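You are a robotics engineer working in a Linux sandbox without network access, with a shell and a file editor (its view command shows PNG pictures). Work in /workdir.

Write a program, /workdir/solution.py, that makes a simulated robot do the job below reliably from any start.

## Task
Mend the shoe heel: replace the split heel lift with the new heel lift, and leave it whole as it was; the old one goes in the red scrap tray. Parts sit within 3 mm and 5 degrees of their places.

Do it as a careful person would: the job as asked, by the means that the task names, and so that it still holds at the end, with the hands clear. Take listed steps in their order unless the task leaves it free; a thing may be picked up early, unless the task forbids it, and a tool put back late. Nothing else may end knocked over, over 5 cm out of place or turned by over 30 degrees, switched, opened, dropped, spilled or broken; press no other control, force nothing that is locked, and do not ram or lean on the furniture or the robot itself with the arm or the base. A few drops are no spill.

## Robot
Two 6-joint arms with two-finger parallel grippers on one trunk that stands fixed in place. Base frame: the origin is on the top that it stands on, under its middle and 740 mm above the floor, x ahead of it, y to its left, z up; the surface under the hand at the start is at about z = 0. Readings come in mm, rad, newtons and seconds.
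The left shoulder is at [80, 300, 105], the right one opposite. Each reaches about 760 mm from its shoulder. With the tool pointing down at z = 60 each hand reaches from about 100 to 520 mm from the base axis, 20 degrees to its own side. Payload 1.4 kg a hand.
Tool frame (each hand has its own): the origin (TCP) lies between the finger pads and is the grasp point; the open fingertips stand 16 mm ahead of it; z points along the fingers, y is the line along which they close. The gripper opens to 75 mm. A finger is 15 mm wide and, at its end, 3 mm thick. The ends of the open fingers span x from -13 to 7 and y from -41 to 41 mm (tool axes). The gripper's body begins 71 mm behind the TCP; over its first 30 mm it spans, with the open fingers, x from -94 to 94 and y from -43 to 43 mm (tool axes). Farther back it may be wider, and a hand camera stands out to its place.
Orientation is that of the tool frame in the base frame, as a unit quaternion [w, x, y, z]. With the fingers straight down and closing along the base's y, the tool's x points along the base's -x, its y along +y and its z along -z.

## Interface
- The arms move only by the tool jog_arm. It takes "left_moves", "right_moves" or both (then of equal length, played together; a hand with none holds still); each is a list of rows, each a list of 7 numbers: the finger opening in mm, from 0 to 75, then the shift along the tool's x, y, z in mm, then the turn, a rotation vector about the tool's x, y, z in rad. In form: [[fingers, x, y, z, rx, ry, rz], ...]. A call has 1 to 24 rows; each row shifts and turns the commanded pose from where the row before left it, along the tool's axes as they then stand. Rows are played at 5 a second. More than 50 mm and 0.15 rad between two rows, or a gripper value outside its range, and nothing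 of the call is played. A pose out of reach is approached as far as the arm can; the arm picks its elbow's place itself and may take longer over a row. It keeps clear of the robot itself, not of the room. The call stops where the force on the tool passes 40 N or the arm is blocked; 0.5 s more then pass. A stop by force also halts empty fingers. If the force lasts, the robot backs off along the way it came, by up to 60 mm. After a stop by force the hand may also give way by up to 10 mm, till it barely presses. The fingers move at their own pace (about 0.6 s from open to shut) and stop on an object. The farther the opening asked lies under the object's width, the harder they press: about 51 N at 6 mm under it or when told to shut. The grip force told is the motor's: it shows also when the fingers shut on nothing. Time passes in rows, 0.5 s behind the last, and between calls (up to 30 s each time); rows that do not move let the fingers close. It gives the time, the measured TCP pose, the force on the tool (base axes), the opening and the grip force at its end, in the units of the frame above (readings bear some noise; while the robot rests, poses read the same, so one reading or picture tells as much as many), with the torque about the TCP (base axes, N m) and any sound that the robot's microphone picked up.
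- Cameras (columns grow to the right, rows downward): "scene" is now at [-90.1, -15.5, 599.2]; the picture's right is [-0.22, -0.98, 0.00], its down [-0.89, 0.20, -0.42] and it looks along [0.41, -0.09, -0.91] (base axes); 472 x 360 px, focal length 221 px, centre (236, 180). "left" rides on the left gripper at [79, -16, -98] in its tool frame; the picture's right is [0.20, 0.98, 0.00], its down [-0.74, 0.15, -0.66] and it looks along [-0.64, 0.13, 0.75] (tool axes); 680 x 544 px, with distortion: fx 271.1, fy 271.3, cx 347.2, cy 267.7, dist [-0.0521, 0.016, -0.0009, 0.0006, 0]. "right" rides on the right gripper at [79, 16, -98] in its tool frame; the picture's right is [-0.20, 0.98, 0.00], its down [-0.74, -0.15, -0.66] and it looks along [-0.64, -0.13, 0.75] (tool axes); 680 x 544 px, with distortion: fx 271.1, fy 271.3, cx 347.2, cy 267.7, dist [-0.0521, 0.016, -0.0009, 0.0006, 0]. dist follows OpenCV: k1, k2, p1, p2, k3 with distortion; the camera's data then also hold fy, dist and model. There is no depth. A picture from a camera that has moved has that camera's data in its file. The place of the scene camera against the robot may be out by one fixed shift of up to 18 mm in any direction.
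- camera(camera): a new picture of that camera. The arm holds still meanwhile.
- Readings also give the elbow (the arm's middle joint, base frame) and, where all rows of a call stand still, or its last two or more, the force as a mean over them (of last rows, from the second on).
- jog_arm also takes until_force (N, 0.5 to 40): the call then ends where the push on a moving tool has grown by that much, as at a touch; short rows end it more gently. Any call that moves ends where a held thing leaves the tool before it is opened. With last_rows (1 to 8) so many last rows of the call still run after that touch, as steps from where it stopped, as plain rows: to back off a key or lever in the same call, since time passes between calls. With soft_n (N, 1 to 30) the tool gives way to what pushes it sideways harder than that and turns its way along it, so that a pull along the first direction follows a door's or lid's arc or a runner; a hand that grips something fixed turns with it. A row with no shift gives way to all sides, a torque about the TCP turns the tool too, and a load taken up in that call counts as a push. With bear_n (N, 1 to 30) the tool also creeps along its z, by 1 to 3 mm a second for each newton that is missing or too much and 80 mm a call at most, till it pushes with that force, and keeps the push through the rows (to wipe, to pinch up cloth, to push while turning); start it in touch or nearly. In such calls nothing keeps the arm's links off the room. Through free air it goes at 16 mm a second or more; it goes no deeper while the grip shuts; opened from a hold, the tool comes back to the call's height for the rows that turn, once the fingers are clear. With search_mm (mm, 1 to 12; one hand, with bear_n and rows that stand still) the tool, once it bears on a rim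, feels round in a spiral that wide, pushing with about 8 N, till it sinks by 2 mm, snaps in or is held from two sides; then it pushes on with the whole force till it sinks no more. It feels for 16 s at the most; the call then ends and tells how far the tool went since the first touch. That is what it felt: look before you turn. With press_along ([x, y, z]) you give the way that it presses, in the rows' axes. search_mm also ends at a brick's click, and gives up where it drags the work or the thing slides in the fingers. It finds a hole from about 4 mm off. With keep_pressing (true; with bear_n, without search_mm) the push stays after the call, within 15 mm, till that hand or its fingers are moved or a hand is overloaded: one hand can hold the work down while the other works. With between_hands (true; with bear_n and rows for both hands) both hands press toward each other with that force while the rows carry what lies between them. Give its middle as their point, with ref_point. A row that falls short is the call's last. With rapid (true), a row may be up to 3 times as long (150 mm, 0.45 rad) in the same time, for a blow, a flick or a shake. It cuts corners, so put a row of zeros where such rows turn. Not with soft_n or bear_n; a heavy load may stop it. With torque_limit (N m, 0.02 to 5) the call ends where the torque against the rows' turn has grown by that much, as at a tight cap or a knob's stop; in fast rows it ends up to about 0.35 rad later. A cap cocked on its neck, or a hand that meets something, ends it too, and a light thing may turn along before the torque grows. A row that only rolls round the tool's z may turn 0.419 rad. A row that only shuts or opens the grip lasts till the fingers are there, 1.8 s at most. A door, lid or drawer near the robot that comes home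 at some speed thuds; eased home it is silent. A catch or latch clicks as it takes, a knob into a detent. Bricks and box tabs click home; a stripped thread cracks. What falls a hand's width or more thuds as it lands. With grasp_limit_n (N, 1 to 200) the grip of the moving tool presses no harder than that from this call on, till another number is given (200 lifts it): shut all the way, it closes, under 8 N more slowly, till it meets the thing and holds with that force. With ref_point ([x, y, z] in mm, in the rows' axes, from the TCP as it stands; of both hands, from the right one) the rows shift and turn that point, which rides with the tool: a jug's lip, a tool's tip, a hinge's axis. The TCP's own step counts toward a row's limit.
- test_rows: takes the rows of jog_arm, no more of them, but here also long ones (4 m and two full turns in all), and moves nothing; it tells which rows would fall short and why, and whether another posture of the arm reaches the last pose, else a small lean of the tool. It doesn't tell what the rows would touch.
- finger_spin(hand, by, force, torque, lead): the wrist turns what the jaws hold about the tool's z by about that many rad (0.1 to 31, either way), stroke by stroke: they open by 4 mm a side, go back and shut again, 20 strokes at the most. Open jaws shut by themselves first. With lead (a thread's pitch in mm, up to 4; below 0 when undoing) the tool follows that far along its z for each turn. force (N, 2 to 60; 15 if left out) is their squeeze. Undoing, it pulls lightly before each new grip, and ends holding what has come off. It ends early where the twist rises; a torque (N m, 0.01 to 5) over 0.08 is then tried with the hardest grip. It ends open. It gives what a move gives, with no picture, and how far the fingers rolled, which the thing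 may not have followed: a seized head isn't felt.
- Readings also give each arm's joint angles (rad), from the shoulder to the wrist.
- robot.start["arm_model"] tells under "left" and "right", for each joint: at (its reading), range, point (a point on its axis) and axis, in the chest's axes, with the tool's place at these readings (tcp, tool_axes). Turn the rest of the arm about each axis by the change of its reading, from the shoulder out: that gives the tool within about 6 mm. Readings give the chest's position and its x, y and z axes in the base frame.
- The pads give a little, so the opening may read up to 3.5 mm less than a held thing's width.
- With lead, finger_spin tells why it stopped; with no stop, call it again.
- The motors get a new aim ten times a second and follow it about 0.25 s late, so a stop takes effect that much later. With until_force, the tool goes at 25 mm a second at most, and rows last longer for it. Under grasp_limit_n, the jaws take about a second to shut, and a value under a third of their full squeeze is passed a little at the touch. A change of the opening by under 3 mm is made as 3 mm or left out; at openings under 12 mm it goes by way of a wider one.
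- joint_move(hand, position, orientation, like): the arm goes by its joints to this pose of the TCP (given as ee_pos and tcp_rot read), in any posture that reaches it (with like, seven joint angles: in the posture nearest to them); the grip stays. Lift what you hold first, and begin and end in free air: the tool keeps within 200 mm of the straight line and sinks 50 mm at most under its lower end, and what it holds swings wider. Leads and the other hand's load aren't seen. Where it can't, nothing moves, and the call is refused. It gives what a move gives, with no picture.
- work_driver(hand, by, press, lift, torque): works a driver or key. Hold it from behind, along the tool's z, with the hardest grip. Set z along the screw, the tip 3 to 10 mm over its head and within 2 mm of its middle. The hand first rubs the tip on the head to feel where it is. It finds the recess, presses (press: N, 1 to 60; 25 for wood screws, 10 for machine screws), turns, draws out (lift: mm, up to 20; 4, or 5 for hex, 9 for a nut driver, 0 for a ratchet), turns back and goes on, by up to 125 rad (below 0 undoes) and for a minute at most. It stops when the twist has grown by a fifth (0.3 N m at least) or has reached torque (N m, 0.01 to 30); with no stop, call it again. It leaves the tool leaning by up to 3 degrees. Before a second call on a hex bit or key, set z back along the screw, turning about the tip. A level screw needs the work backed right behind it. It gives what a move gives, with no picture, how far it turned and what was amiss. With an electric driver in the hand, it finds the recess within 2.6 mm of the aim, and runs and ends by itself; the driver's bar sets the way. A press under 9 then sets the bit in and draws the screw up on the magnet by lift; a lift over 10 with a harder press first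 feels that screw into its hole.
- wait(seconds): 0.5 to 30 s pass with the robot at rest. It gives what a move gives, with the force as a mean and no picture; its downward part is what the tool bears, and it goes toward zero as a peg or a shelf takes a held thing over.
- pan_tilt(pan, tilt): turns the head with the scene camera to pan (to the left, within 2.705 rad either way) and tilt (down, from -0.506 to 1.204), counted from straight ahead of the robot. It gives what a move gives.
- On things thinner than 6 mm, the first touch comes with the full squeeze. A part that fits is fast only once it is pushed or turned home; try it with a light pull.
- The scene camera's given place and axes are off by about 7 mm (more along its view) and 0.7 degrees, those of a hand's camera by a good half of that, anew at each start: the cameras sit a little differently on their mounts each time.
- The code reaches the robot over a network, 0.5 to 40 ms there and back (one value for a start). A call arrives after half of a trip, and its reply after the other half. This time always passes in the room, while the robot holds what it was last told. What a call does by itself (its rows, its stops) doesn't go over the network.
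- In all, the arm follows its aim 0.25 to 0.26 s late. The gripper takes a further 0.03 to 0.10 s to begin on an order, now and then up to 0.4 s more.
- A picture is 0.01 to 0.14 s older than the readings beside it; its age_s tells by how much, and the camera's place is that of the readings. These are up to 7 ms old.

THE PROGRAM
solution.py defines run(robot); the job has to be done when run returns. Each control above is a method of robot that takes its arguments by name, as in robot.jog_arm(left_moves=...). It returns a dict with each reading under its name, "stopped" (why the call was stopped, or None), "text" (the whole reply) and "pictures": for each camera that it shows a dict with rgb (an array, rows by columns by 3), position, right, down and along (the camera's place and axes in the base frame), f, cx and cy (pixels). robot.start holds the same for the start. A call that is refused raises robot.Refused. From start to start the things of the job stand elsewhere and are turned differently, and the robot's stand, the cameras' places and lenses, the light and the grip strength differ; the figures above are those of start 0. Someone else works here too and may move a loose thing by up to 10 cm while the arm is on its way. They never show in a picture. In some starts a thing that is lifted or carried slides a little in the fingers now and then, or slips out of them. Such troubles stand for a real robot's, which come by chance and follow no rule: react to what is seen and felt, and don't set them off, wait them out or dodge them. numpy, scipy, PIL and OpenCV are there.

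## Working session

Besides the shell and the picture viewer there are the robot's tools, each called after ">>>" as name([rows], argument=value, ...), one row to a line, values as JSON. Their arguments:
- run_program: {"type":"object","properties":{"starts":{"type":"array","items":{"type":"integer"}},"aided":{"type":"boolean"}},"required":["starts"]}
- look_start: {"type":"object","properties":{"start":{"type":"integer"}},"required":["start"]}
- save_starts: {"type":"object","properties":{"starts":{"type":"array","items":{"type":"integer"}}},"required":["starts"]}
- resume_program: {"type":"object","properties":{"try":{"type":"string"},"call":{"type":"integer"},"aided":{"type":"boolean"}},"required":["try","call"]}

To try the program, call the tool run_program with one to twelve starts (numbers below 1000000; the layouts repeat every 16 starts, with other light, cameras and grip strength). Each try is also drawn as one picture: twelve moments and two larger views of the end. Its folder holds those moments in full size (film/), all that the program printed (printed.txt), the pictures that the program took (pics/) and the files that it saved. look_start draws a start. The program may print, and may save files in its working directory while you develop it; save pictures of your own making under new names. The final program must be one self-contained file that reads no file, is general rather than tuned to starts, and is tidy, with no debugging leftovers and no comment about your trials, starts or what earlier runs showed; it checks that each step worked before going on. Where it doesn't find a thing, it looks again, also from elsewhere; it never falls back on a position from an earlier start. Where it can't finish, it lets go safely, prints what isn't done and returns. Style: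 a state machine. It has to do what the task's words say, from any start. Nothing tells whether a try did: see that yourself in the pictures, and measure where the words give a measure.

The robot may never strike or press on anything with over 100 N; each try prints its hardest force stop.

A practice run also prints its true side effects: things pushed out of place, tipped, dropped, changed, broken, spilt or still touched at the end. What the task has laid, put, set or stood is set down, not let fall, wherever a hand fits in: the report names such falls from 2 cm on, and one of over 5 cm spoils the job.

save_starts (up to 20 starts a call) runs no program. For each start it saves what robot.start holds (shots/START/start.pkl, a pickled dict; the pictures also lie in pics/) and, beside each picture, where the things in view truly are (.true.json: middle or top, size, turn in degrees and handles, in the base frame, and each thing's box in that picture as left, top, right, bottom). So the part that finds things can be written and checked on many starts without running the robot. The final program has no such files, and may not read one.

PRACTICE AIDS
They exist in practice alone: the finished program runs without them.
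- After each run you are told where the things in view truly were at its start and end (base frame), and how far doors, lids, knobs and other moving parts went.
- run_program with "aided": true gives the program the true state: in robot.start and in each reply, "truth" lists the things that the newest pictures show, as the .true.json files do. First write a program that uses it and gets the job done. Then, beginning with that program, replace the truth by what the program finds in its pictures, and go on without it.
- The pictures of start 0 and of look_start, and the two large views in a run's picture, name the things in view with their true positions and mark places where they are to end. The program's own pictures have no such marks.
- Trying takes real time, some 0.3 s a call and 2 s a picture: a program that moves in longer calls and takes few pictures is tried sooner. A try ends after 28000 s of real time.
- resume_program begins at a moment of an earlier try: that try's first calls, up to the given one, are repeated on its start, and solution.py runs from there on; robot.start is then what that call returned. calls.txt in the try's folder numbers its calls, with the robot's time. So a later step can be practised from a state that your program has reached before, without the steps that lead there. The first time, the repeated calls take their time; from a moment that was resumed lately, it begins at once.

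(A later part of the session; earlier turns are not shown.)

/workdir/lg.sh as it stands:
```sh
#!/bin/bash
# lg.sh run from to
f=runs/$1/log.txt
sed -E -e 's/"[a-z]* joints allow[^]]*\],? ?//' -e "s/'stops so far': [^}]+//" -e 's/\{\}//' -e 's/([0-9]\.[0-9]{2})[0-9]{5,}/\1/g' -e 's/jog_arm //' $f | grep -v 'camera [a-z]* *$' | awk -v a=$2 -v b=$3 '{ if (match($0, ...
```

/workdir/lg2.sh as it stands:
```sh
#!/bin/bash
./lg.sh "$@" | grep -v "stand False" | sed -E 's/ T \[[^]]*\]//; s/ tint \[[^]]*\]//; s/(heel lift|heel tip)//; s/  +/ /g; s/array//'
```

```bash
cd /workdir; ./lg2.sh 020_start3 87 116 | cut -c1-150;  ./lg2.sh 020_start3 143 150 | cut -c1-150; ./lg2.sh 020_start2 52 82 | cut -c1-150
```

```text
== pick_up new t=129.1 #87
 #88 133.0 right 16 [-11.3, -570.3, 189.0] F [0.55, 2.12, -2.22] g 74.9 0.1 
 #89 138.4 left 24 [198.1, 152.3, 82.8] F [0.1, 0.5, 1.1] g 75.0 0.1 
 #90 139.3 left 2 [201.3, 149.1, 82.1] F [-0.12, 0.05, 1.19] g 75.0 0.0 
 inspect new [189. 149. -1.7] True 0.97/81 0.71/83 0.42/85 0.51/85 [188.4 159.7 -0.4]
 grips left [(20.5, 0, 20), (20.0, 0, 25), (19.5, 0, 30), (np.float64(17.1), 0, 15)]
 grips right [(14.0, 0, 15), (13.5, 0, 20), (13.0, 0, 25), (12.5, 0, 30)]
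 #92 143.9 left 17 [184.5, 151.7, 58.6] F [-0.28, 0.1, 1.09] g 75.0 0.0 
 part new 0.95/84 (([189.1, 158.7, -0.1]), -5, 1, [-0.00, -0.01, 0.01])
 #94 145.6 left 5 [183.8, 154.1, 38.2] F [-1.91, 3.09, 3.74] g 74.7 0.1 
 part new 0.92/84 (([188.7, 157.8, -0. ]), -5, 1, [-0.11, -0.01, 0.01])
 #96 147.5 left 6 [184.3, 153.1, 33.6] F [-11.05, 12.05, 21.45] g 73.9 0.1 
 approach err [-2.3 2.5 14.1]
 part new 0.92/83 (([187.2, 158.5, -2.1]), -5, 0, [-0.18, -0.01, 0.01])
 #98 149.2 left 5 [184.3, 153.2, 33.3] F [-14.86, 15.83, 27.91] g 73.8 0.1 
 approach err [-1.2 2.1 15.6]
 part new 0.92/84 (([186.9, 158.6, -2.7]), -5, 0, [-0.15, -0.01, 0.01])
 #100 150.9 left 5 [184.1, 153.2, 33.2] F [-15.21, 16.79, 29.4] g 73.6 0.0 
 approach err [-0.6 1.6 16.5]
 part new 0.92/84 (([187.4, 158.2, -2.7]), -5, 0, [-0.15, -0.01, 0.01])
 #102 152.5 left 5 [185.3, 153.4, 36.3] F [-17.44, 18.34, 30.92] g 74.9 0.1 {'stopped': 'stopped in row 5 (left hand): the force on the tool passed it
 !! Trouble('the left hand stopped: stopped in row 5 (left hand): the force on the tool passed its limit at 44 N (the readings are from after the stop
== recover new t=152.5 #102
 #103 153.2 joint_move left 0 [185.5, 153.7, 36.3] F [-1.2, 0.8, 4.1] g 74.9 0.0 
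 #104 154.3 left 3 [185.5, 153.6, 36.3] F [-1.73, 1.44, 3.86] g 74.9 0.0 
 #105 156.3 left 7 [185.2, 154.5, 82.1] F [-0.19, -0.3, -1.56] g 75.0 0.0 
== pick_up new t=156.3 #105
 #106 158.7 left 9 [200.1, 161.1, 77.0] F [-1.78, 0.98, -1.06] g 75.0 0.0 
 inspect new [187.4 158.2 -2.7] True 0.95/85 0.70/83 0.25/84 0.42/77 [188.1 159.5 -0.3]
 grips left [(15.5, 0, 20), (15.0, 0, 25), (14.5, 0, 30), (np.float64(12.5), 0, 15)]
 grips right [(14.0, 0, 15), (13.5, 0, 20), (13.0, 0, 25), (12.5, 0, 30)]
 #108 163.2 left 17 [182.9, 152.8, 50.3] F [0.16, 0.07, 0.93] g 75.0 0.1 
 part new 0.95/84 (([188.3, 157.9, 0.3]), -5, 1, [-0.02, -0.01, 0.01])
 #110 164.8 left 4 [182.6, 153.5, 38.2] F [-4.62, 5.86, 12.16] g 74.6 0.0 
 part new 0.93/84 (([188.3, 158.1, -0.4]), -5, 1, [-0.11, -0.01, 0.01])
 #112 166.7 left 6 [183.5, 152.1, 32.9] F [-15.13, 15.03, 27.67] g 73.8 0.1 
 approach err [-2.4 1.2 13.8]
 part new 0.90/84 (([188. , 158.7, -2.7]), -5, 1, [-0.18, -0.01, 0.01])
 #114 168.3 left 5 [184.0, 152.4, 36.2] F [-17.06, 16.93, 30.38] g 74.7 0.1 {'stopped': 'stopped in row 5 (left hand): the force on the tool passed it
 !! Trouble('the left hand stopped: stopped in row 5 (left hand): the force on the tool passed its limit at 42 N (the readings are from after the stop
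== recover new t=168.3 #114
 #115 169.1 joint_move left 0 [184.1, 152.6, 36.3] F [-0.4, 1.1, 3.5] g 74.9 0.1 
 #116 170.2 left 3 [184.1, 152.6, 36.3] F [-1.26, 1.31, 3.08] g 74.9 0.0 
 #143 207.3 left 7 [184.2, 155.7, 81.5] F [0.13, -0.21, -1.55] g 75.0 0.0 
== pick_up new t=207.3 #143
 #144 209.7 left 9 [199.5, 161.3, 77.9] F [-1.59, 0.85, -1.3] g 75.0 0.1 
 inspect new [187.5 158.6 -3.1] True 0.93/88 0.71/83 0.43/66 0.25/83 [188. 159.4 -0.2]
 grips left [(np.float64(10.5), 180, 20), (np.float64(7.8), 90, 10), (np.float64(7.0), -90, 15), (np.float64(6.5), -90, 20)]
 grips right [(14.0, 0, 15), (13.5, 0, 20), (13.0, 0, 25), (12.5, 0, 30)]
 #146 215.8 left 24 [182.9, 156.3, 91.0] F [-0.2, -0.3, 0.5] g 75.0 0.0 
 #147 217.3 left 5 [181.9, 158.2, 45.9] F [-0.32, 0.56, 1.34] g 75.0 0.0 
 stand True 0.99/64 [250. 70.7 102.2] -89.8 off [ 0. 0.1 0.4 0.7 1.8 -0.1] 
 part new 0.97/75 (([188.5, 156.8, 0.4]), -5, 1, [0.31, -0.10, -0.09])
 #149 218.4 left 4 [182.2, 157.2, 43.7] F [0.1, 1.6, 2.2] g 75.0 0.0 
 !! Trouble('the left hand stopped: out of reach') 
== recover new t=218.4 #149
 #150 219.2 joint_move left 0 [181.5, 156.7, 42.8] F [0.1, -1.1, 0.0] g 75.0 0.0 
 #52 80.6 left 5 [282.8, 550.1, 52.6] F [0.21, 0.25, -1.46] g 74.9 0.1 
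== take_off split t=80.6 #52
 #53 84.2 left 15 [-0.8, 570.5, 183.9] F [0.08, 0.13, -1.69] g 74.9 0.1 
 #54 85.3 right 3 [-13.5, -571.7, 185.4] F [0.25, 0.74, -0.55] g 74.9 0.1 
 #55 90.7 right 24 [405.5, -152.1, 195.8] F [-2.9, -1.7, -2.4] g 74.9 0.0 
 #56 93.0 right 9 [249.9, 53.8, 192.5] F [-2.05, -2.16, -1.98] g 74.9 0.1 
 stand True 0.96/118 [258.4 69.9 102.2] -89.8 off [ 0. -0. -0.1 -1.1 0.3 -0.1] 
 #58 94.9 right 6 [253.6, 54.9, 141.2] F [-0.35, 0.35, 1.21] g 74.9 0.1 
 stand True 0.88/116 [259.1 68.4 102. ] -89.9 off [ 0. -0. -0.1 -0.9 0.4 -0.1] 
 #60 96.8 right 6 [255.3, 56.7, 117.2] F [1.59, 3.37, 1.45] g 74.9 0.1 
 approach err [-0.5 1.2 -4.6]
 stand True 0.85/111 [257.1 66.9 102. ] -90.6 off [ 0. 0. -0. -0.4 0.1 -0. ] 
 #62 98.5 right 5 [255.6, 55.6, 119.9] F [2.01, 3.68, 1.33] g 74.9 0.2 
 approach err [ 0.3 0.1 -1.9]
 stand True 0.85/114 [256. 66.1 102. ] -90.5 off [ 0. 0. 0. -0.2 -0.1 -0. ] 
 #64 100.1 right 5 [256.7, 55.8, 122.1] F [1.89, 3.66, 1.31] g 74.9 0.1 
 approach err [ 0.9 0.4 -0.7]
 stand True 0.85/114 [255.3 65.7 101.9] -90.8 off [ 0. -0.1 -0.1 0. -0.1 -0. ] 
 #66 101.6 right 3 [255.0, 55.3, 120.8] F [1.4, 3.63, 0.62] g 59.7 54.4 
 !! Trouble('the fingers did not close on the split ') 
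== recover split t=101.6 #66
 #67 102.4 joint_move right 0 [255.0, 55.3, 120.5] F [-2.4, -1.7, 0.0] g 59.7 55.1 
 #68 103.7 right 3 [255.0, 55.3, 120.4] F [-0.63, -0.41, -0.37] g 74.9 0.0 
 #69 105.7 right 7 [253.9, 52.3, 163.0] F [-2.32, -3.67, -2.08] g 74.9 0.0 
== take_off split t=105.7 #69
 #70 106.8 right 3 [254.0, 52.3, 163.0] F [-2.13, -3.5, -2.26] g 74.9 0.0 
 #71 108.4 right 5 [256.2, 55.4, 197.4] F [-0.03, -0.19, -1.45] g 74.9 0.1 
 stand True 0.96/115 [258.7 68.8 102.2] -90.0 off [ 0. 0.1 0. -1. 0.1 -0.1] 
 #73 110.5 right 7 [255.8, 56.2, 139.4] F [-0.5, -0.16, 1.13] g 74.9 0.0 
 stand True 0.86/113 [258.4 67.6 101.9] -90.0 off [ 0. -0. -0.1 -0.8 0.3 -0.1] 
 #75 112.4 right 6 [254.6, 54.3, 118.9] F [1.95, 3.69, 1.36] g 74.9 0.1 
 approach err [-1.2 -0.5 -2.2]
 stand True 0.85/111 [257.1 66.9 102. ] -90.4 off [ 0. 0. 0. -0.4 0.2 -0. ] 
 #77 114.3 right 6 [256.0, 56.2, 122.5] F [1.63, 3.55, 1.66] g 74.9 0.0 
 approach err [0.2 0.9 0.5]
 stand True 0.85/114 [256. 66.3 102. ] -90.6 off [ 0. -0. -0. -0.1 0.1 -0. ] 
 #79 115.8 right 3 [255.7, 56.2, 122.6] F [1.65, 3.35, 1.05] g 57.0 54.6 
 #80 118.3 right 10 [255.7, 55.2, 170.2] F [-2.43, -3.54, -2.86] g 57.0 55.3 
 #81 119.7 right 4 [253.9, 52.9, 191.8] F [1.56, 2.42, 1.39] g 57.0 55.0 
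 held split 0.95/82 tips [ 4.7 -0.3 5. ] rot [ 23.6 -0.2 178.2]
 stand True 0.82/108 [258.8 70.3 102.2] -90.2 off [ 0. 0. -0.1 -1.2 0.1 -0.1] held@stand [ 2.5 -0.5 71.2] [2.4 5.2 0. ]
== scrap split t=119.7 #82
```

```bash
cd /workdir && wc -l src/*.py && cat src/a_geom.py src/b_model.py
```

```text
   92 src/a_geom.py
  196 src/b_model.py
  199 src/c_fit.py
  100 src/d_find.py
  183 src/e_arm.py
  217 src/f_hand.py
  375 src/g_job.py
 1362 total
from collections import Counter, namedtuple

import cv2
import numpy as np
from scipy.spatial.transform import Rotation

DEG = np.pi / 180
X, Y, Z = np.eye(3)
WIDE = 75.0
LOW_THINGS = 30.0
HAND_SHADE = 1.0
WORKPLACE = np.array([280.0, 0.0, 0.0])
MOST_FAILURES, MOST_STEPS = 5, 70
RUN_UP = np.array([0.012, 0.016, 0.016, 0.02, 0.025, 0.03])
DEAD_STEP = np.array([0.001, 0.001, 0.001, 0.002, 0.002, 0.004])


# ---------------------------------------------------------------- frames

def unit(v):
    return v / np.maximum(np.linalg.norm(v, axis=-1, keepdims=True), 1e-9)


def frame(shift=(0, 0, 0), turn=(0, 0, 0)):
    """A 4 x 4 pose from a shift and a rotation vector."""
    pose = np.eye(4)
    pose[:3, :3] = cv2.Rodrigues(np.array(turn, float))[0]
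    pose[:3, 3] = shift
    return pose


def frame_of_axes(origin, x, y, z):
    u, _, vt = np.linalg.svd(np.array([x, y, z], float).T)
    pose = frame(origin)
    pose[:3, :3] = u @ vt
    return pose


def inverse(pose):
    return np.linalg.inv(pose)


def carry(pose, points):
    return np.asarray(points, float) @ pose[:3, :3].T + pose[:3, 3]


def turn_of(matrix):
    return Rotation.from_matrix(matrix[:3, :3]).as_rotvec()


def gap(a, b):
    """Shift and turn that lead from pose a to pose b, in the axes of a."""
    step = inverse(a) @ b
    return np.r_[step[:3, 3], turn_of(step)]


def size(step, shift, turn):
    """How long a step is, counted in the given shift or turn."""
    return max(np.linalg.norm(step[:3]) / shift, np.linalg.norm(step[3:]) / turn)


def wrapped(angle):
    return (angle + np.pi) % (2 * np.pi) - np.pi


def raised(pose, height):
    return frame(Z * height) @ pose


def heading(pose):
    return np.arctan2(pose[1, 0], pose[0, 0])


def tilt(pose):
    return np.arccos(np.clip(pose[2, 2], -1, 1))


def level(pose, height):
    """The same place and heading, lying flat at the given height."""
    return frame([*pose[:2, 3], height], Z * heading(pose))


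def pointing_down(place, way, pitch=0.0):
    """A tool pose with the fingers down, leaning forward by pitch; its camera is at the back."""
    return frame(place, Z * way) @ frame(turn=Y * (np.pi - pitch))


def spread(shift, turn):
    """Standard deviations of a pose: millimetres and degrees in, millimetres and radians out."""
    return np.r_[np.broadcast_to(shift, 3), np.broadcast_to(turn, 3) * DEG]


# ---------------------------------------------------------------- shapes (millimetres)
# A part's origin is on its underside between its holes; x runs to its straight front, z up.
# The stand's origin is on the heel seat between the pins, with the same axes.
# A tint is brightness, red over green and green over blue, as logarithms against the table's wood;
# a part has a lowest and a highest one.
# An edge point is a row: place, tangent, expected colour step outward (zero: any), rounding radius.

Block = namedtuple('Block', 'pose low high rounding')
Part = namedtuple('Part', 'name length width height holes tint')
TIP = Part('rubber heel tip', 56.2, 54.0, 11.5, False, ((-2.4, -0.36, -0.48), (-0.45, -0.05, -0.14)))
SOUND = Part('sound heel lift', 57.5, 56.0, 12.0, True, ((-0.9, 0.08, -0.1), (0.1, 0.45, 0.25)))
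SPLIT = Part('split heel lift', 58.0, 58.0, 12.0, True, ((-0.9, -0.32, -0.38), (0.1, -0.06, -0.1)))
NEW = Part('new heel lift', 58.0, 58.0, 12.0, True, ((-0.1, -0.32, -0.17), (0.7, 0.1, 0.15)))
SEAT = Part('heel seat', 59.2, 60.2, 5.3, False, ((-2.6, -0.5, -0.6), (0.2, 0.7, 0.4)))
WORN, MENDED = [SPLIT, SOUND, TIP], [NEW, SOUND, TIP]

FRONT = 27.1
PIN_X, PIN_RADIUS, PIN_TOP, HOLE_RADIUS = 12.0, 2.0, 31.0, 2.6
SEAT_Z, ON_PINS = 102.0, 27.5
PLATE_BACK, PLATE_FRONT, PLATE_HALF, PLATE_HEIGHT, PLATE_ROUNDING = -41.2, 98.9, 60.0, 10.2, 3.8
BOLTS, BOLT_RADIUS, BOLT_HEIGHT = [(x, y) for x in (-28.3, 85.8) for y in (-47.1, 47.1)], 4.7, 13.3
TRAY_HALF, TRAY_WALL, TRAY_HEIGHT, TRAY_FLOOR = (70.0, 65.0), 8.0, 30.0, 4.0

# Where the cameras are meant to sit on the tools, and the outline that each sees of its two
# fingers: from the outer base over the tip to the inner base, y counted outward from the pad.
MOUNTS = {'left': frame([78.6, -16.4, -98.1], [-0.5994, -0.4875, 1.304]),
          'right': frame([78.6, 16.4, -98.1], [-0.5146, -0.6329, 1.6899])}
FINGERS = np.array([[[6.5, 24.5, -51.6], [6.4, 7.5, -10.7], [6.6, 2.4, 16.9],
                     [6.3, -0.2, 16.0], [-7.8, -0.2, 15.3], [-34.0, 0.4, -23.8]],
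                    [[9.2, 20.0, -48.0], [9.0, 5.9, -13.5], [8.2, 1.9, 14.4],
                     [6.6, 0.0, 15.5], [-5.1, 0.2, 15.6], [-36.3, 0.2, -25.2]]])
FINGER_LENGTH, FINGER_HALF = 16.0, 6.5
LOOSE_GRIP_ROOM, STACK_GRIP_ROOM = 1.8, 3.0

ANY = np.zeros(3)
DARK_INSIDE = unit(np.ones(3))
GREY_ON_WOOD = unit(np.array([1.0, 0.45, 0.0]))


def height_of(stack):
    return sum(part.height for part in stack)


def centre_of(part):
    return np.array([FRONT - part.length / 2, 0, part.height / 2])


def heel_shape(part):
    """Points and outward normals round a heel lift."""
    half = part.width / 2
    centre = FRONT - part.length + half
    across, along = np.linspace(-0.92, 0.92, 14) * half, np.linspace(centre + 2, FRONT - 2, 7)
    angle = np.linspace(92, 268, 24) * DEG
    rays = np.c_[np.cos(angle), np.sin(angle)]
    flat = np.vstack([np.c_[np.full(14, FRONT), across], np.c_[along[::-1], np.full(7, half)],
                      rays * half + [centre, 0], np.c_[along, np.full(7, -half)]])
    return flat, np.vstack([np.tile([1, 0], (14, 1)), np.tile([0, 1], (7, 1)), rays, np.tile([0, -1], (7, 1))])


def ring_shape(x, y, radius):
    angle = np.arange(8) * 45 * DEG
    rays = np.c_[np.cos(angle), np.sin(angle)]
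    return rays * radius + [x, y], rays


def box_shape(back, front, half, count=16, corner=7):
    along = np.linspace(back + corner, front - corner, count)
    across, one = np.linspace(corner - half, half - corner, count), np.ones(count)
    flat = np.vstack([np.c_[front * one, across], np.c_[along, half * one],
                      np.c_[back * one, across], np.c_[along, -half * one]])
    return flat, np.repeat([[1, 0], [0, 1], [-1, 0], [0, -1]], count, axis=0)


def facing(shape, eye):
    flat, normals = shape
    return (unit(eye[:2] - flat) * normals).sum(axis=1)


def edge_rows(shape, height, step=ANY, radius=0.0):
    """Edge points along a level outline."""
    flat, normals = shape
    one = np.ones(len(flat))
    return np.c_[flat, height * one, -normals[:, 1], normals[:, 0], 0 * one, np.outer(one, step), radius * one]


def solid_of(shape, bottom, top, pose=np.eye(4)):
    """The planes (normal, distance) round an upright prism."""
    flat, normals = shape
    planes = np.vstack([np.c_[normals, np.zeros(len(flat)), (flat * normals).sum(axis=1)],
                        [0, 0, 1, top], [0, 0, -1, -bottom]])
    normals = planes[:, :3] @ pose[:3, :3].T
    return np.c_[normals, planes[:, 3] + normals @ pose[:3, 3]]


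def part_model(part, holes=True):
    """A loose part: its upper rim, its holes and the near side of its lower rim."""
    shape = heel_shape(part)

    def model(eye):
        edges = [edge_rows(shape, part.height), edge_rows(shape, 0.0)[facing(shape, eye) > 0.3]]
        if part.holes and holes:
            edges += [edge_rows(ring_shape(x, 0, HOLE_RADIUS), part.height, DARK_INSIDE) for x in (-PIN_X, PIN_X)]
        return np.vstack(edges), []
    return model


def stand_model(stack):
    """The stand's plate and bolts, the heel seat, the parts stacked on it and the pins."""
    round_ = PLATE_ROUNDING
    plate = box_shape(PLATE_BACK + round_, PLATE_FRONT - round_, PLATE_HALF - round_)
    seat = heel_shape(SEAT)

    def model(eye):
        near, side = facing(plate, eye) > 0, facing(seat, eye)
        edges = [edge_rows(plate, round_ - SEAT_Z, GREY_ON_WOOD, round_)[near],
                 edge_rows(plate, PLATE_HEIGHT - round_ - SEAT_Z, GREY_ON_WOOD, round_)[~near],
                 edge_rows(seat, -SEAT.height, 0.5 * DARK_INSIDE)[side > 0.1]]
        edges += [edge_rows(ring_shape(x, y, BOLT_RADIUS), BOLT_HEIGHT - SEAT_Z, -DARK_INSIDE) for x, y in BOLTS]
        hiding = [solid_of(box_shape(-36.0, 250.0, 37.0, 2), -75.0, -SEAT.height - 0.5),
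                  solid_of(seat, -SEAT.height, 0.0)]
        for k, part in enumerate(stack):
            shape, bottom = heel_shape(part), height_of(stack[:k])
            edges.append(edge_rows(shape, bottom)[facing(shape, eye) > 0.2])
            hiding.append(solid_of(shape, bottom, bottom + part.height))
        if stack:
            edges.append(edge_rows(heel_shape(stack[-1]), height_of(stack)))
        else:
            edges.append(edge_rows(seat, 0.0, 0.5 * DARK_INSIDE)[side < -0.05])
        edges += [[x, 0, z, 0, 0, way, *ANY, PIN_RADIUS] for z in np.arange(height_of(stack) + 2, PIN_TOP - 6, 2.5)
                  for x in (-PIN_X, PIN_X) for way in (-1, 1)]
        return np.vstack(edges), hiding
    return model


def finger_outlines(hand, opening):
    """Each finger's side of the tool and its outline."""
    sides = (-1, 1) if hand == 'left' else (1, -1)
    return [(side, (outline + Y * opening / 2) * [1, side, 1]) for side, outline in zip(sides, FINGERS)]


def finger_model(hand, opening):
    edges = [[*(a + share * (b - a)), *(unit(b - a) * side), *DARK_INSIDE, 0]
             for side, outline in finger_outlines(hand, opening)
             for a, b, count in zip(outline, outline[1:], (12, 8, 2, 3, 14))
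             for share in (np.arange(count) + 0.7) / (count + 0.4)]
    return lambda eye: (np.array(edges), [])


def corners_of(low, high):
    return np.array([[x, y, z] for x in (low[0], high[0]) for y in (low[1], high[1]) for z in (low[2], high[2])], float)


def outline_of(part):
    """Points round the lower and the upper rim of a part."""
    flat = heel_shape(part)[0]
    return np.vstack([np.c_[flat, np.full(len(flat), height)] for height in (0.0, part.height)])


def gripper_points(hand, opening):
    """Points on the fingers, the gripper's body and its camera."""
    sections = [corners_of((-6.5, 0, 16), (6.5, 2.5, 16)), corners_of((-25, 0, -11), (9, 7.5, -11)),
                corners_of((-38, 0, -51), (9, 24.5, -51)), corners_of((-38, 0, -66), (9, 24.5, -66))]
    finger = np.vstack([np.linspace(a[::2], b[::2], 3).reshape(-1, 3) for a, b in zip(sections, sections[1:])])
    finger += Y * opening / 2
    body = [[x, y, z] for x in (-40, 0, 40) for y in (-43, 0, 43) for z in (-71, -101, -140)]
    camera = MOUNTS[hand][:3, 3]
    return np.vstack([finger, finger * [1, -1, 1], body, camera - 25 * X, camera + corners_of([-16] * 3, [16] * 3)])


def shoe_blocks(stand, stack):
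    return [Block(stand, (-16, -10, -SEAT_Z), (50, 10, -26), 25.0),
            Block(stand, (-30, -29, 0), (FRONT, 29, max(PIN_TOP, height_of(stack))), 0.0),
            Block(stand, (75, -23, -60), (207, 23, 5), 25.0)]


def clearance(points, blocks):
    """The least distance of points from rounded blocks."""
    distances = [np.inf]
    for block in blocks:
        local = carry(inverse(block.pose), points)
        outside = np.maximum(block.low - local, local - block.high)
        distance = np.linalg.norm(np.maximum(outside, 0), axis=-1) + np.minimum(outside.max(axis=-1), 0)
        distances.append(distance.min() - block.rounding)
    return min(distances)


def finger_room(in_hand):
    """How far above the underside of a held part the fingers end."""
    return carry(inverse(in_hand), [[x, 0, FINGER_LENGTH] for x in (-FINGER_HALF, FINGER_HALF)])[:, 2].min()


def grip_on(part, turn, pitch, room=LOOSE_GRIP_ROOM):
    """The tool's pose on a part: across its sides near the pins, or from its front to its back."""
    x = 6.0 if abs(np.cos(turn)) > 0.5 else centre_of(part)[0]
    tips = [x, 0, room + FINGER_HALF * abs(np.sin(pitch))]
    return pointing_down(tips, turn, pitch) @ frame(-Z * FINGER_LENGTH)
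```

```bash
cd /workdir && cat src/c_fit.py src/d_find.py
```

```text
# ---------------------------------------------------------------- fitting outlines to pictures

Fit = namedtuple('Fit', 'pose score count doubt')
WOOD = np.array([4.7, 0.35, 0.42])
TABLE_SAMPLES = np.array([[x, y, 0.0] for x in range(-60, 600, 12) for y in range(-600, 700, 12)])


class Shot:
    """A picture with its lens, the camera's pose as read, and its colour gradients."""

    def __init__(self, picture, pose=None, shade=0.0):
        self.shade = shade
        self.rgb = cv2.GaussianBlur(np.asarray(picture['rgb'], np.float32), (0, 0), 0.7)
        self.height, self.width = self.rgb.shape[:2]
        self.focal = np.array([picture['f'], picture.get('fy', picture['f'])], float)
        self.centre = np.array([picture['cx'], picture['cy']], float)
        self.dist = np.array(picture.get('dist', np.zeros(5)), float)
        given = frame_of_axes(*(picture[key] for key in ('position', 'right', 'down', 'along')))
        self.pose = given if pose is None else pose
        light = cv2.GaussianBlur(self.rgb.mean(axis=2), (0, 0), 5)[..., None] + 25
        self.slopes = [cv2.Sobel(self.rgb, -1, *order) / (8 * light) for order in ((1, 0), (0, 1))]
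        self.covered = np.zeros((self.height, self.width), np.uint8)
        tints = np.log(self.rgb + 6) @ np.array([[1 / 3, 1, 0], [1 / 3, -1, 1], [1 / 3, 0, -1]], np.float32)
        pixels = self.project(carry(inverse(self.pose), TABLE_SAMPLES))
        table = sample(tints, pixels)
        table = table[self.is_open(pixels) & (np.abs(table - WOOD) < [1.0, 0.22, 0.25]).all(axis=1)]
        self.tints = tints - np.float32(np.median(table, axis=0) if len(table) > 20 else WOOD)

    def project(self, points):
        """Pixels of points given in the camera's frame."""
        flat = np.clip(points[..., :2] / np.maximum(points[..., 2:], 1.0), -3, 3)
        k1, k2, p1, p2, k3 = self.dist
        x, y = flat[..., 0], flat[..., 1]
        r = x * x + y * y
        gain = 1 + r * (k1 + r * (k2 + r * k3))
        bent = np.stack([x * gain + 2 * p1 * x * y + p2 * (r + 2 * x * x),
                         y * gain + 2 * p2 * x * y + p1 * (r + 2 * y * y)], axis=-1)
        return np.where(points[..., 2:] > 1.0, bent * self.focal + self.centre, -1000.0)

    def is_open(self, pixels, border=3):
        """Which pixels lie in the picture and are not covered."""
        size = np.array([self.width, self.height])
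        inside = ((pixels >= border) & (pixels < size - border)).all(axis=-1)
        at = np.clip(np.round(pixels), 0, size - 1).astype(int)
        return inside & (self.covered[at[..., 1], at[..., 0]] == 0)

    def cover(self, points):
        """Leave out of account what lies within the outline of points given in the camera's frame."""
        hull = cv2.convexHull(np.round(self.project(points)).astype(np.int32))
        cv2.fillConvexPoly(self.covered, hull, 1)
        cv2.polylines(self.covered, [hull], True, 1, 7)

    def top_tint(self, part, pose):
        """The tint of the upper face of a part at a pose in the camera's frame."""
        flat = np.vstack([heel_shape(part)[0] * share for share in (0.2, 0.6, 0.8)])
        pixels = self.project(carry(pose, np.c_[flat, np.full(len(flat), part.height)]))
        return np.median(sample(self.tints, pixels), axis=0)

    def edge_strength(self, pixels, normals, steps):
        """How clearly an edge with the given normal and colour step shows at rows of pixels."""
        du, dv = (sample(slope, pixels) for slope in self.slopes)
        nu, nv = normals[:, None, :1], normals[:, None, 1:]
        across, along = du * nu + dv * nv, dv * nu - du * nv
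        signed = np.einsum('nkc,nc->nk', across, steps)
        strength = np.where(steps.any(axis=1)[:, None], signed, np.linalg.norm(across, axis=2))
        return np.maximum(strength - 0.5 * np.linalg.norm(along, axis=2), 0)


def sample(image, pixels):
    where = np.asarray(pixels, np.float32)
    rows = where.reshape(len(where), -1, 2)
    values = cv2.remap(image, rows, None, cv2.INTER_LINEAR, borderMode=cv2.BORDER_REPLICATE)
    return values.reshape(where.shape[:-1] + image.shape[2:])


def clarity(strength):
    return strength ** 2 / (strength ** 2 + 0.03 ** 2)


def behind(eye, points, solid):
    """Which points a convex solid, given by its planes, hides from the eye."""
    start = solid[:, :3] @ eye - solid[:, 3] + 0.4
    rate = (points - eye) @ solid[:, :3].T
    crossing = -start / np.where(np.abs(rate) < 1e-9, 1e-9, rate)
    enters = np.where(rate < 0, crossing, 0).max(axis=1)
    leaves = np.where(rate >= 0, crossing, 1).min(axis=1)
    return enters < np.minimum(leaves, 1)


class Outline:
    """The edges of a model that a picture can show when the model is near a given pose."""

    def __init__(self, shot, model, pose):
        self.shot = shot
        eye = inverse(pose)[:3, 3]
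        edges, solids = model(eye)
        outward = unit(np.cross(edges[:, 0:3] - eye, edges[:, 3:6]))
        edges[:, 0:3] += outward * edges[:, 9:10]
        self.keep = shot.is_open(shot.project(carry(pose, edges[:, 0:3])))
        for solid in solids:
            self.keep &= ~behind(eye, edges[:, 0:3], solid)
        edges = edges[self.keep]
        self.points, self.tangents, self.steps = edges[:, 0:3], edges[:, 3:6], edges[:, 6:9]

    def place(self, pose):
        """Pixels and outward normals of the edge points."""
        pixels = self.shot.project(carry(pose, self.points))
        ahead = unit(self.shot.project(carry(pose, self.points + 0.1 * self.tangents)) - pixels)
        return pixels, np.c_[-ahead[:, 1], ahead[:, 0]]

    def motion(self, pose, pixels):
        """How the pixels move with a small shift and turn of the model."""
        moves = [np.broadcast_to(axis, self.points.shape) for axis in (X, Y, Z)]
        moves += [np.cross(axis, self.points) for axis in (X, Y, Z)]
        moved = self.shot.project(carry(pose, self.points + 1e-4 * np.array(moves)))
        return (moved - pixels).transpose(1, 2, 0) / 1e-4

    def clarities(self, pose):
        pixels, normals = self.place(pose)
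        near = pixels[:, None] + np.array([-0.5, 0, 0.5])[:, None] * normals[:, None]
        return clarity(self.shot.edge_strength(near, normals, self.steps).max(axis=1))

    def offsets(self, pixels, normals, reach):
        """Distance along each normal to the best edge in reach, and how clear that edge is."""
        away = np.arange(-reach - 0.5, reach + 0.6, 0.5)
        line = pixels[:, None] + away[:, None] * normals[:, None]
        strength = self.shot.edge_strength(line, normals, self.steps)
        left, middle, right = strength[:, :-2], strength[:, 1:-1], strength[:, 2:]
        peaks = np.where((middle > left) & (middle >= right), middle, 0)
        best = (np.sqrt(peaks) * np.exp(-(away[1:-1] / reach) ** 2)).argmax(axis=1)
        pick = np.arange(len(best)), best
        curve = np.minimum(left[pick] - 2 * middle[pick] + right[pick], -1e-9)
        fine = np.clip(0.25 * (left[pick] - right[pick]) / curve, -0.25, 0.25)
        return away[1:-1][best] + fine, clarity(peaks[pick])

    def likely_starts(self, guess, sigma, reach, count):
        """Poses that put the outline on the best matching shifts in the picture."""
        pixels, normals = self.place(guess)
        line = np.arange(-reach, reach + 1, 1.5)
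        shifts = np.stack(np.meshgrid(line, line), axis=-1).reshape(-1, 2)
        strength = self.shot.edge_strength(pixels[:, None] + shifts, normals, self.steps)
        votes = cv2.GaussianBlur(clarity(strength).mean(axis=0).reshape(len(line), -1), (0, 0), 0.8)
        peaks = np.where(votes == cv2.dilate(votes, np.ones((3, 3))), votes, 0).ravel()
        motion = self.motion(guess, pixels).reshape(-1, 6)
        solver = np.linalg.solve(motion.T @ motion + np.diag(sigma ** -2.0), motion.T)
        steps = [solver @ np.tile(shifts[i], len(pixels)) for i in np.argsort(-peaks)[:count]]
        return [guess @ frame(step[:3], step[3:]) for step in steps]

    def refine(self, pose, guess, sigma, reaches):
        """Pull the outline onto the picture's edges; gives the pose and its standard deviations."""
        prior = np.diag(sigma ** -2.0)
        for reach in reaches:
            pixels, normals = self.place(pose)
            offset, clear = self.offsets(pixels, normals, reach)
            motion = np.einsum('nd,ndk->nk', normals, self.motion(pose, pixels))
            step, scale = np.zeros(6), 0.3 * reach
            for _ in range(3):
                weight = clear / (scale ** 2 + (offset - motion @ step) ** 2) / 3
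                firmness = motion.T @ (motion * weight[:, None]) + prior
                step = np.linalg.solve(firmness, motion.T @ (weight * offset) - prior @ gap(guess, pose))
            pose = pose @ frame(step[:3], step[3:])
        return pose, np.sqrt(np.diag(np.linalg.inv(firmness)))


def fit_model(shot, model, guess, sigma, reach, tries=8):
    """The model's pose in the camera's frame near a guess, or None if too little of it is in view."""
    outline = Outline(shot, model, guess)
    if len(outline.points) < 20:
        return None
    starts = [guess] + outline.likely_starts(guess, sigma, reach, 3)
    outline = Outline(shot, model, starts[1])
    if len(outline.points) < 20:
        return None

    def merit(pose):
        return outline.clarities(pose).sum() - 0.7 * np.sum((gap(guess, pose) / sigma) ** 2)

    best = max((outline.refine(start, guess, sigma, (7, 5, 3, 2))[0] for start in starts), key=merit)
    dice = np.random.default_rng(0)
    for _ in range(tries):
        step = dice.normal(size=6) * np.minimum(sigma, spread(2.5, 3.0))
        other = outline.refine(best @ frame(step[:3], step[3:]), guess, sigma, (7, 5, 3, 2))[0]
        best = max(best, other, key=merit)
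    outline = Outline(shot, model, best)
    if len(outline.points) < 20:
        return None
    pose, doubt = outline.refine(best, guess, sigma, (2, 1.5, 1.5))
    clear = outline.clarities(pose)
    return Fit(pose, clear.mean(), len(clear), doubt)


def best_of(fits):
    return max(filter(None, fits), key=lambda fit: fit.score, default=None)


def scores(fit, least):
    return fit is not None and fit.score >= least


# ---------------------------------------------------------------- finding things in pictures

class TopView:
    """What a picture shows of a level plane, on a square grid: columns along x, rows along y."""

    def __init__(self, shot, centre, half, cell):
        line = np.arange(-half, half + cell / 2, cell)
        self.cell, self.shade = cell, shot.shade
        self.places = np.stack(np.meshgrid(line, line, [0.0]), axis=-1)[:, :, 0] + centre
        pixels = shot.project(carry(inverse(shot.pose), self.places))
        self.open = shot.is_open(pixels)
        self.tints = cv2.GaussianBlur(sample(shot.tints, pixels), (0, 0), 0.7)
        along_x, along_y = (cv2.Sobel(self.tints, -1, *order) / 8 for order in ((1, 0), (0, 1)))
        xx, yy, xy = ((a * b).sum(axis=2) for a, b in ((along_x, along_x), (along_y, along_y), (along_x, along_y)))
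        self.contrast = np.sqrt(xx + yy)
        self.grain = [np.float32(self.open) * value / (xx + yy + 0.04 ** 2) for value in (xx - yy, 2 * xy)]

    def likely_parts(self, part, count=4):
        """Level poses at which the plane shows something with the outline and tint of a part's top."""
        flat, normals = heel_shape(part)
        reach, turns, votes = int(45 / self.cell), np.arange(24) * 15 * DEG, []
        for turn in turns:
            cells = np.round(flat @ frame(turn=Z * turn)[:2, :2].T / self.cell).astype(int) + reach
            doubled = 2 * (np.arctan2(normals[:, 1], normals[:, 0]) + turn)
            vote = 0
            for grain, weights in zip(self.grain, (np.cos(doubled), np.sin(doubled))):
                stencil = np.zeros((2 * reach + 1, 2 * reach + 1), np.float32)
                np.add.at(stencil, (cells[:, 1], cells[:, 0]), weights / len(flat))
                vote = vote + cv2.filter2D(grain, -1, stencil, borderType=cv2.BORDER_CONSTANT)
            votes.append(vote)
        inner = cv2.blur(self.tints, (int(30 / self.cell),) * 2)
        merit = np.max(votes, axis=0) * self.open / (1 + tint_error(inner, part, self.shade) ** 6)
        window = np.ones((int(30 / self.cell),) * 2)
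        rows, columns = np.nonzero((merit == cv2.dilate(merit, window)) & (merit > 0.15))
        order = np.argsort(-merit[rows, columns])[:count]
        way = turns[np.argmax(votes, axis=0)]
        return [frame(self.places[at] - Z * part.height, Z * way[at]) for at in zip(rows[order], columns[order])]

    def tray(self):
        """The pose at which the tray covers the most red and the least else, or None."""
        evidence = np.float32(self.open * np.where(self.tints[..., 1] > 0.45, 1, -1))
        reach, turns, votes = int(100 / self.cell), np.arange(12) * 15 * DEG, []
        for turn in turns:
            corners = cv2.boxPoints(((reach, reach), 2 * np.array(TRAY_HALF) / self.cell, turn / DEG))
            stencil = np.zeros((2 * reach + 1, 2 * reach + 1), np.float32)
            cv2.fillConvexPoly(stencil, np.int32(corners.round()), 1)
            stencil = cv2.GaussianBlur(stencil / stencil.sum(), (0, 0), 4 / self.cell)
            votes.append(cv2.filter2D(evidence, -1, stencil, borderType=cv2.BORDER_CONSTANT))
        way, row, column = np.unravel_index(np.argmax(votes), np.shape(votes))
        return frame(self.places[row, column] * [1, 1, 0], Z * turns[way]) if np.max(votes) > 0.4 else None

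    def leaflet(self):
        """The block that the leaflet fills, leaning back from the near edge of the largest white patch."""
        white = (self.tints[..., 0] > -0.15) & (self.tints[..., 1] < -0.1) & (self.tints[..., 2] < -0.12)
        count, labels, stats, _ = cv2.connectedComponentsWithStats(np.uint8(white & self.open))
        areas = stats[1:, cv2.CC_STAT_AREA] * self.cell ** 2
        if count < 2 or areas.max() < 150 ** 2:
            return None
        patch = np.float32(self.places[labels == 1 + areas.argmax()][:, :2])
        corners = cv2.approxPolyDP(cv2.convexHull(patch), 12, True)[:, 0]
        sides = np.roll(corners, -1, axis=0) - corners
        near = np.argmax(-sides[:, 1])
        foot = frame([*(corners[near] + sides[near] / 2), 0], Z * np.arctan2(sides[near, 0], -sides[near, 1]))
        half = max(np.linalg.norm(sides[near]) / 2, 215)
        return Block(foot @ frame(turn=Y * 20 * DEG), (0, -half, 0), (150, half, 300), 5.0)

    def room(self):
        """How far each place is from anything that is not bare table."""
        wood = (np.abs(self.tints) < [0.7, 0.15, 0.17]).all(axis=2)
        marks = np.uint8(self.contrast > 0.05)
        _, labels, stats, _ = cv2.connectedComponentsWithStats(marks)
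        marked = (labels > 0) & (stats[labels, cv2.CC_STAT_AREA] * self.cell ** 2 > 80)
        bare = np.pad(np.uint8(wood & self.open & ~marked), 1)
        return cv2.distanceTransform(bare, cv2.DIST_L2, 5)[1:-1, 1:-1] * self.cell


def tint_error(tints, part, shade):
    """Under 1 where a tint can be that of the part, darkened by no more than the shade."""
    low, high = np.array(part.tint) - [shade * X, 0 * X]
    return (np.abs(2 * tints - low - high) / (high - low)).max(axis=-1)


def sight_parts(shot, part, centre, half, coarse=False):
    """Where a picture shows a part with its underside near a place: scores and poses, the best first."""
    view, found = TopView(shot, centre + Z * part.height, half, 3.0 if coarse else 2.0), []
    sigma = spread([6, 6, 4], [3, 3, 10]) if coarse else spread(8, 10)
    for guess in view.likely_parts(part):
        fit = fit_model(shot, part_model(part, not coarse), inverse(shot.pose) @ guess, sigma, 4 if coarse else 8)
        if fit and tint_error(shot.top_tint(part, fit.pose), part, shot.shade) < 1:
            found.append((fit.score, shot.pose @ fit.pose))
    return sorted(found, key=lambda pair: -pair[0])


def sight_stand(shot, stack, centre, half, coarse=False):
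    """The best fit of the stand, begun wherever the top of its stack seems to be."""
    top, height = stack[-1] if stack else SEAT, height_of(stack)
    view = TopView(shot, [*centre[:2], SEAT_Z + height], half, 3.0 if coarse else 2.0)
    sigma, reach, tries = (spread([6, 6, 10], [1, 1, 8]), 6, 3) if coarse else (spread(7, 4), 24, 24)
    return best_of(fit_model(shot, stand_model(stack), inverse(shot.pose) @ raised(guess, top.height - height),
                             sigma, reach, tries) for guess in view.likely_parts(top, 5 if coarse else 2))
```

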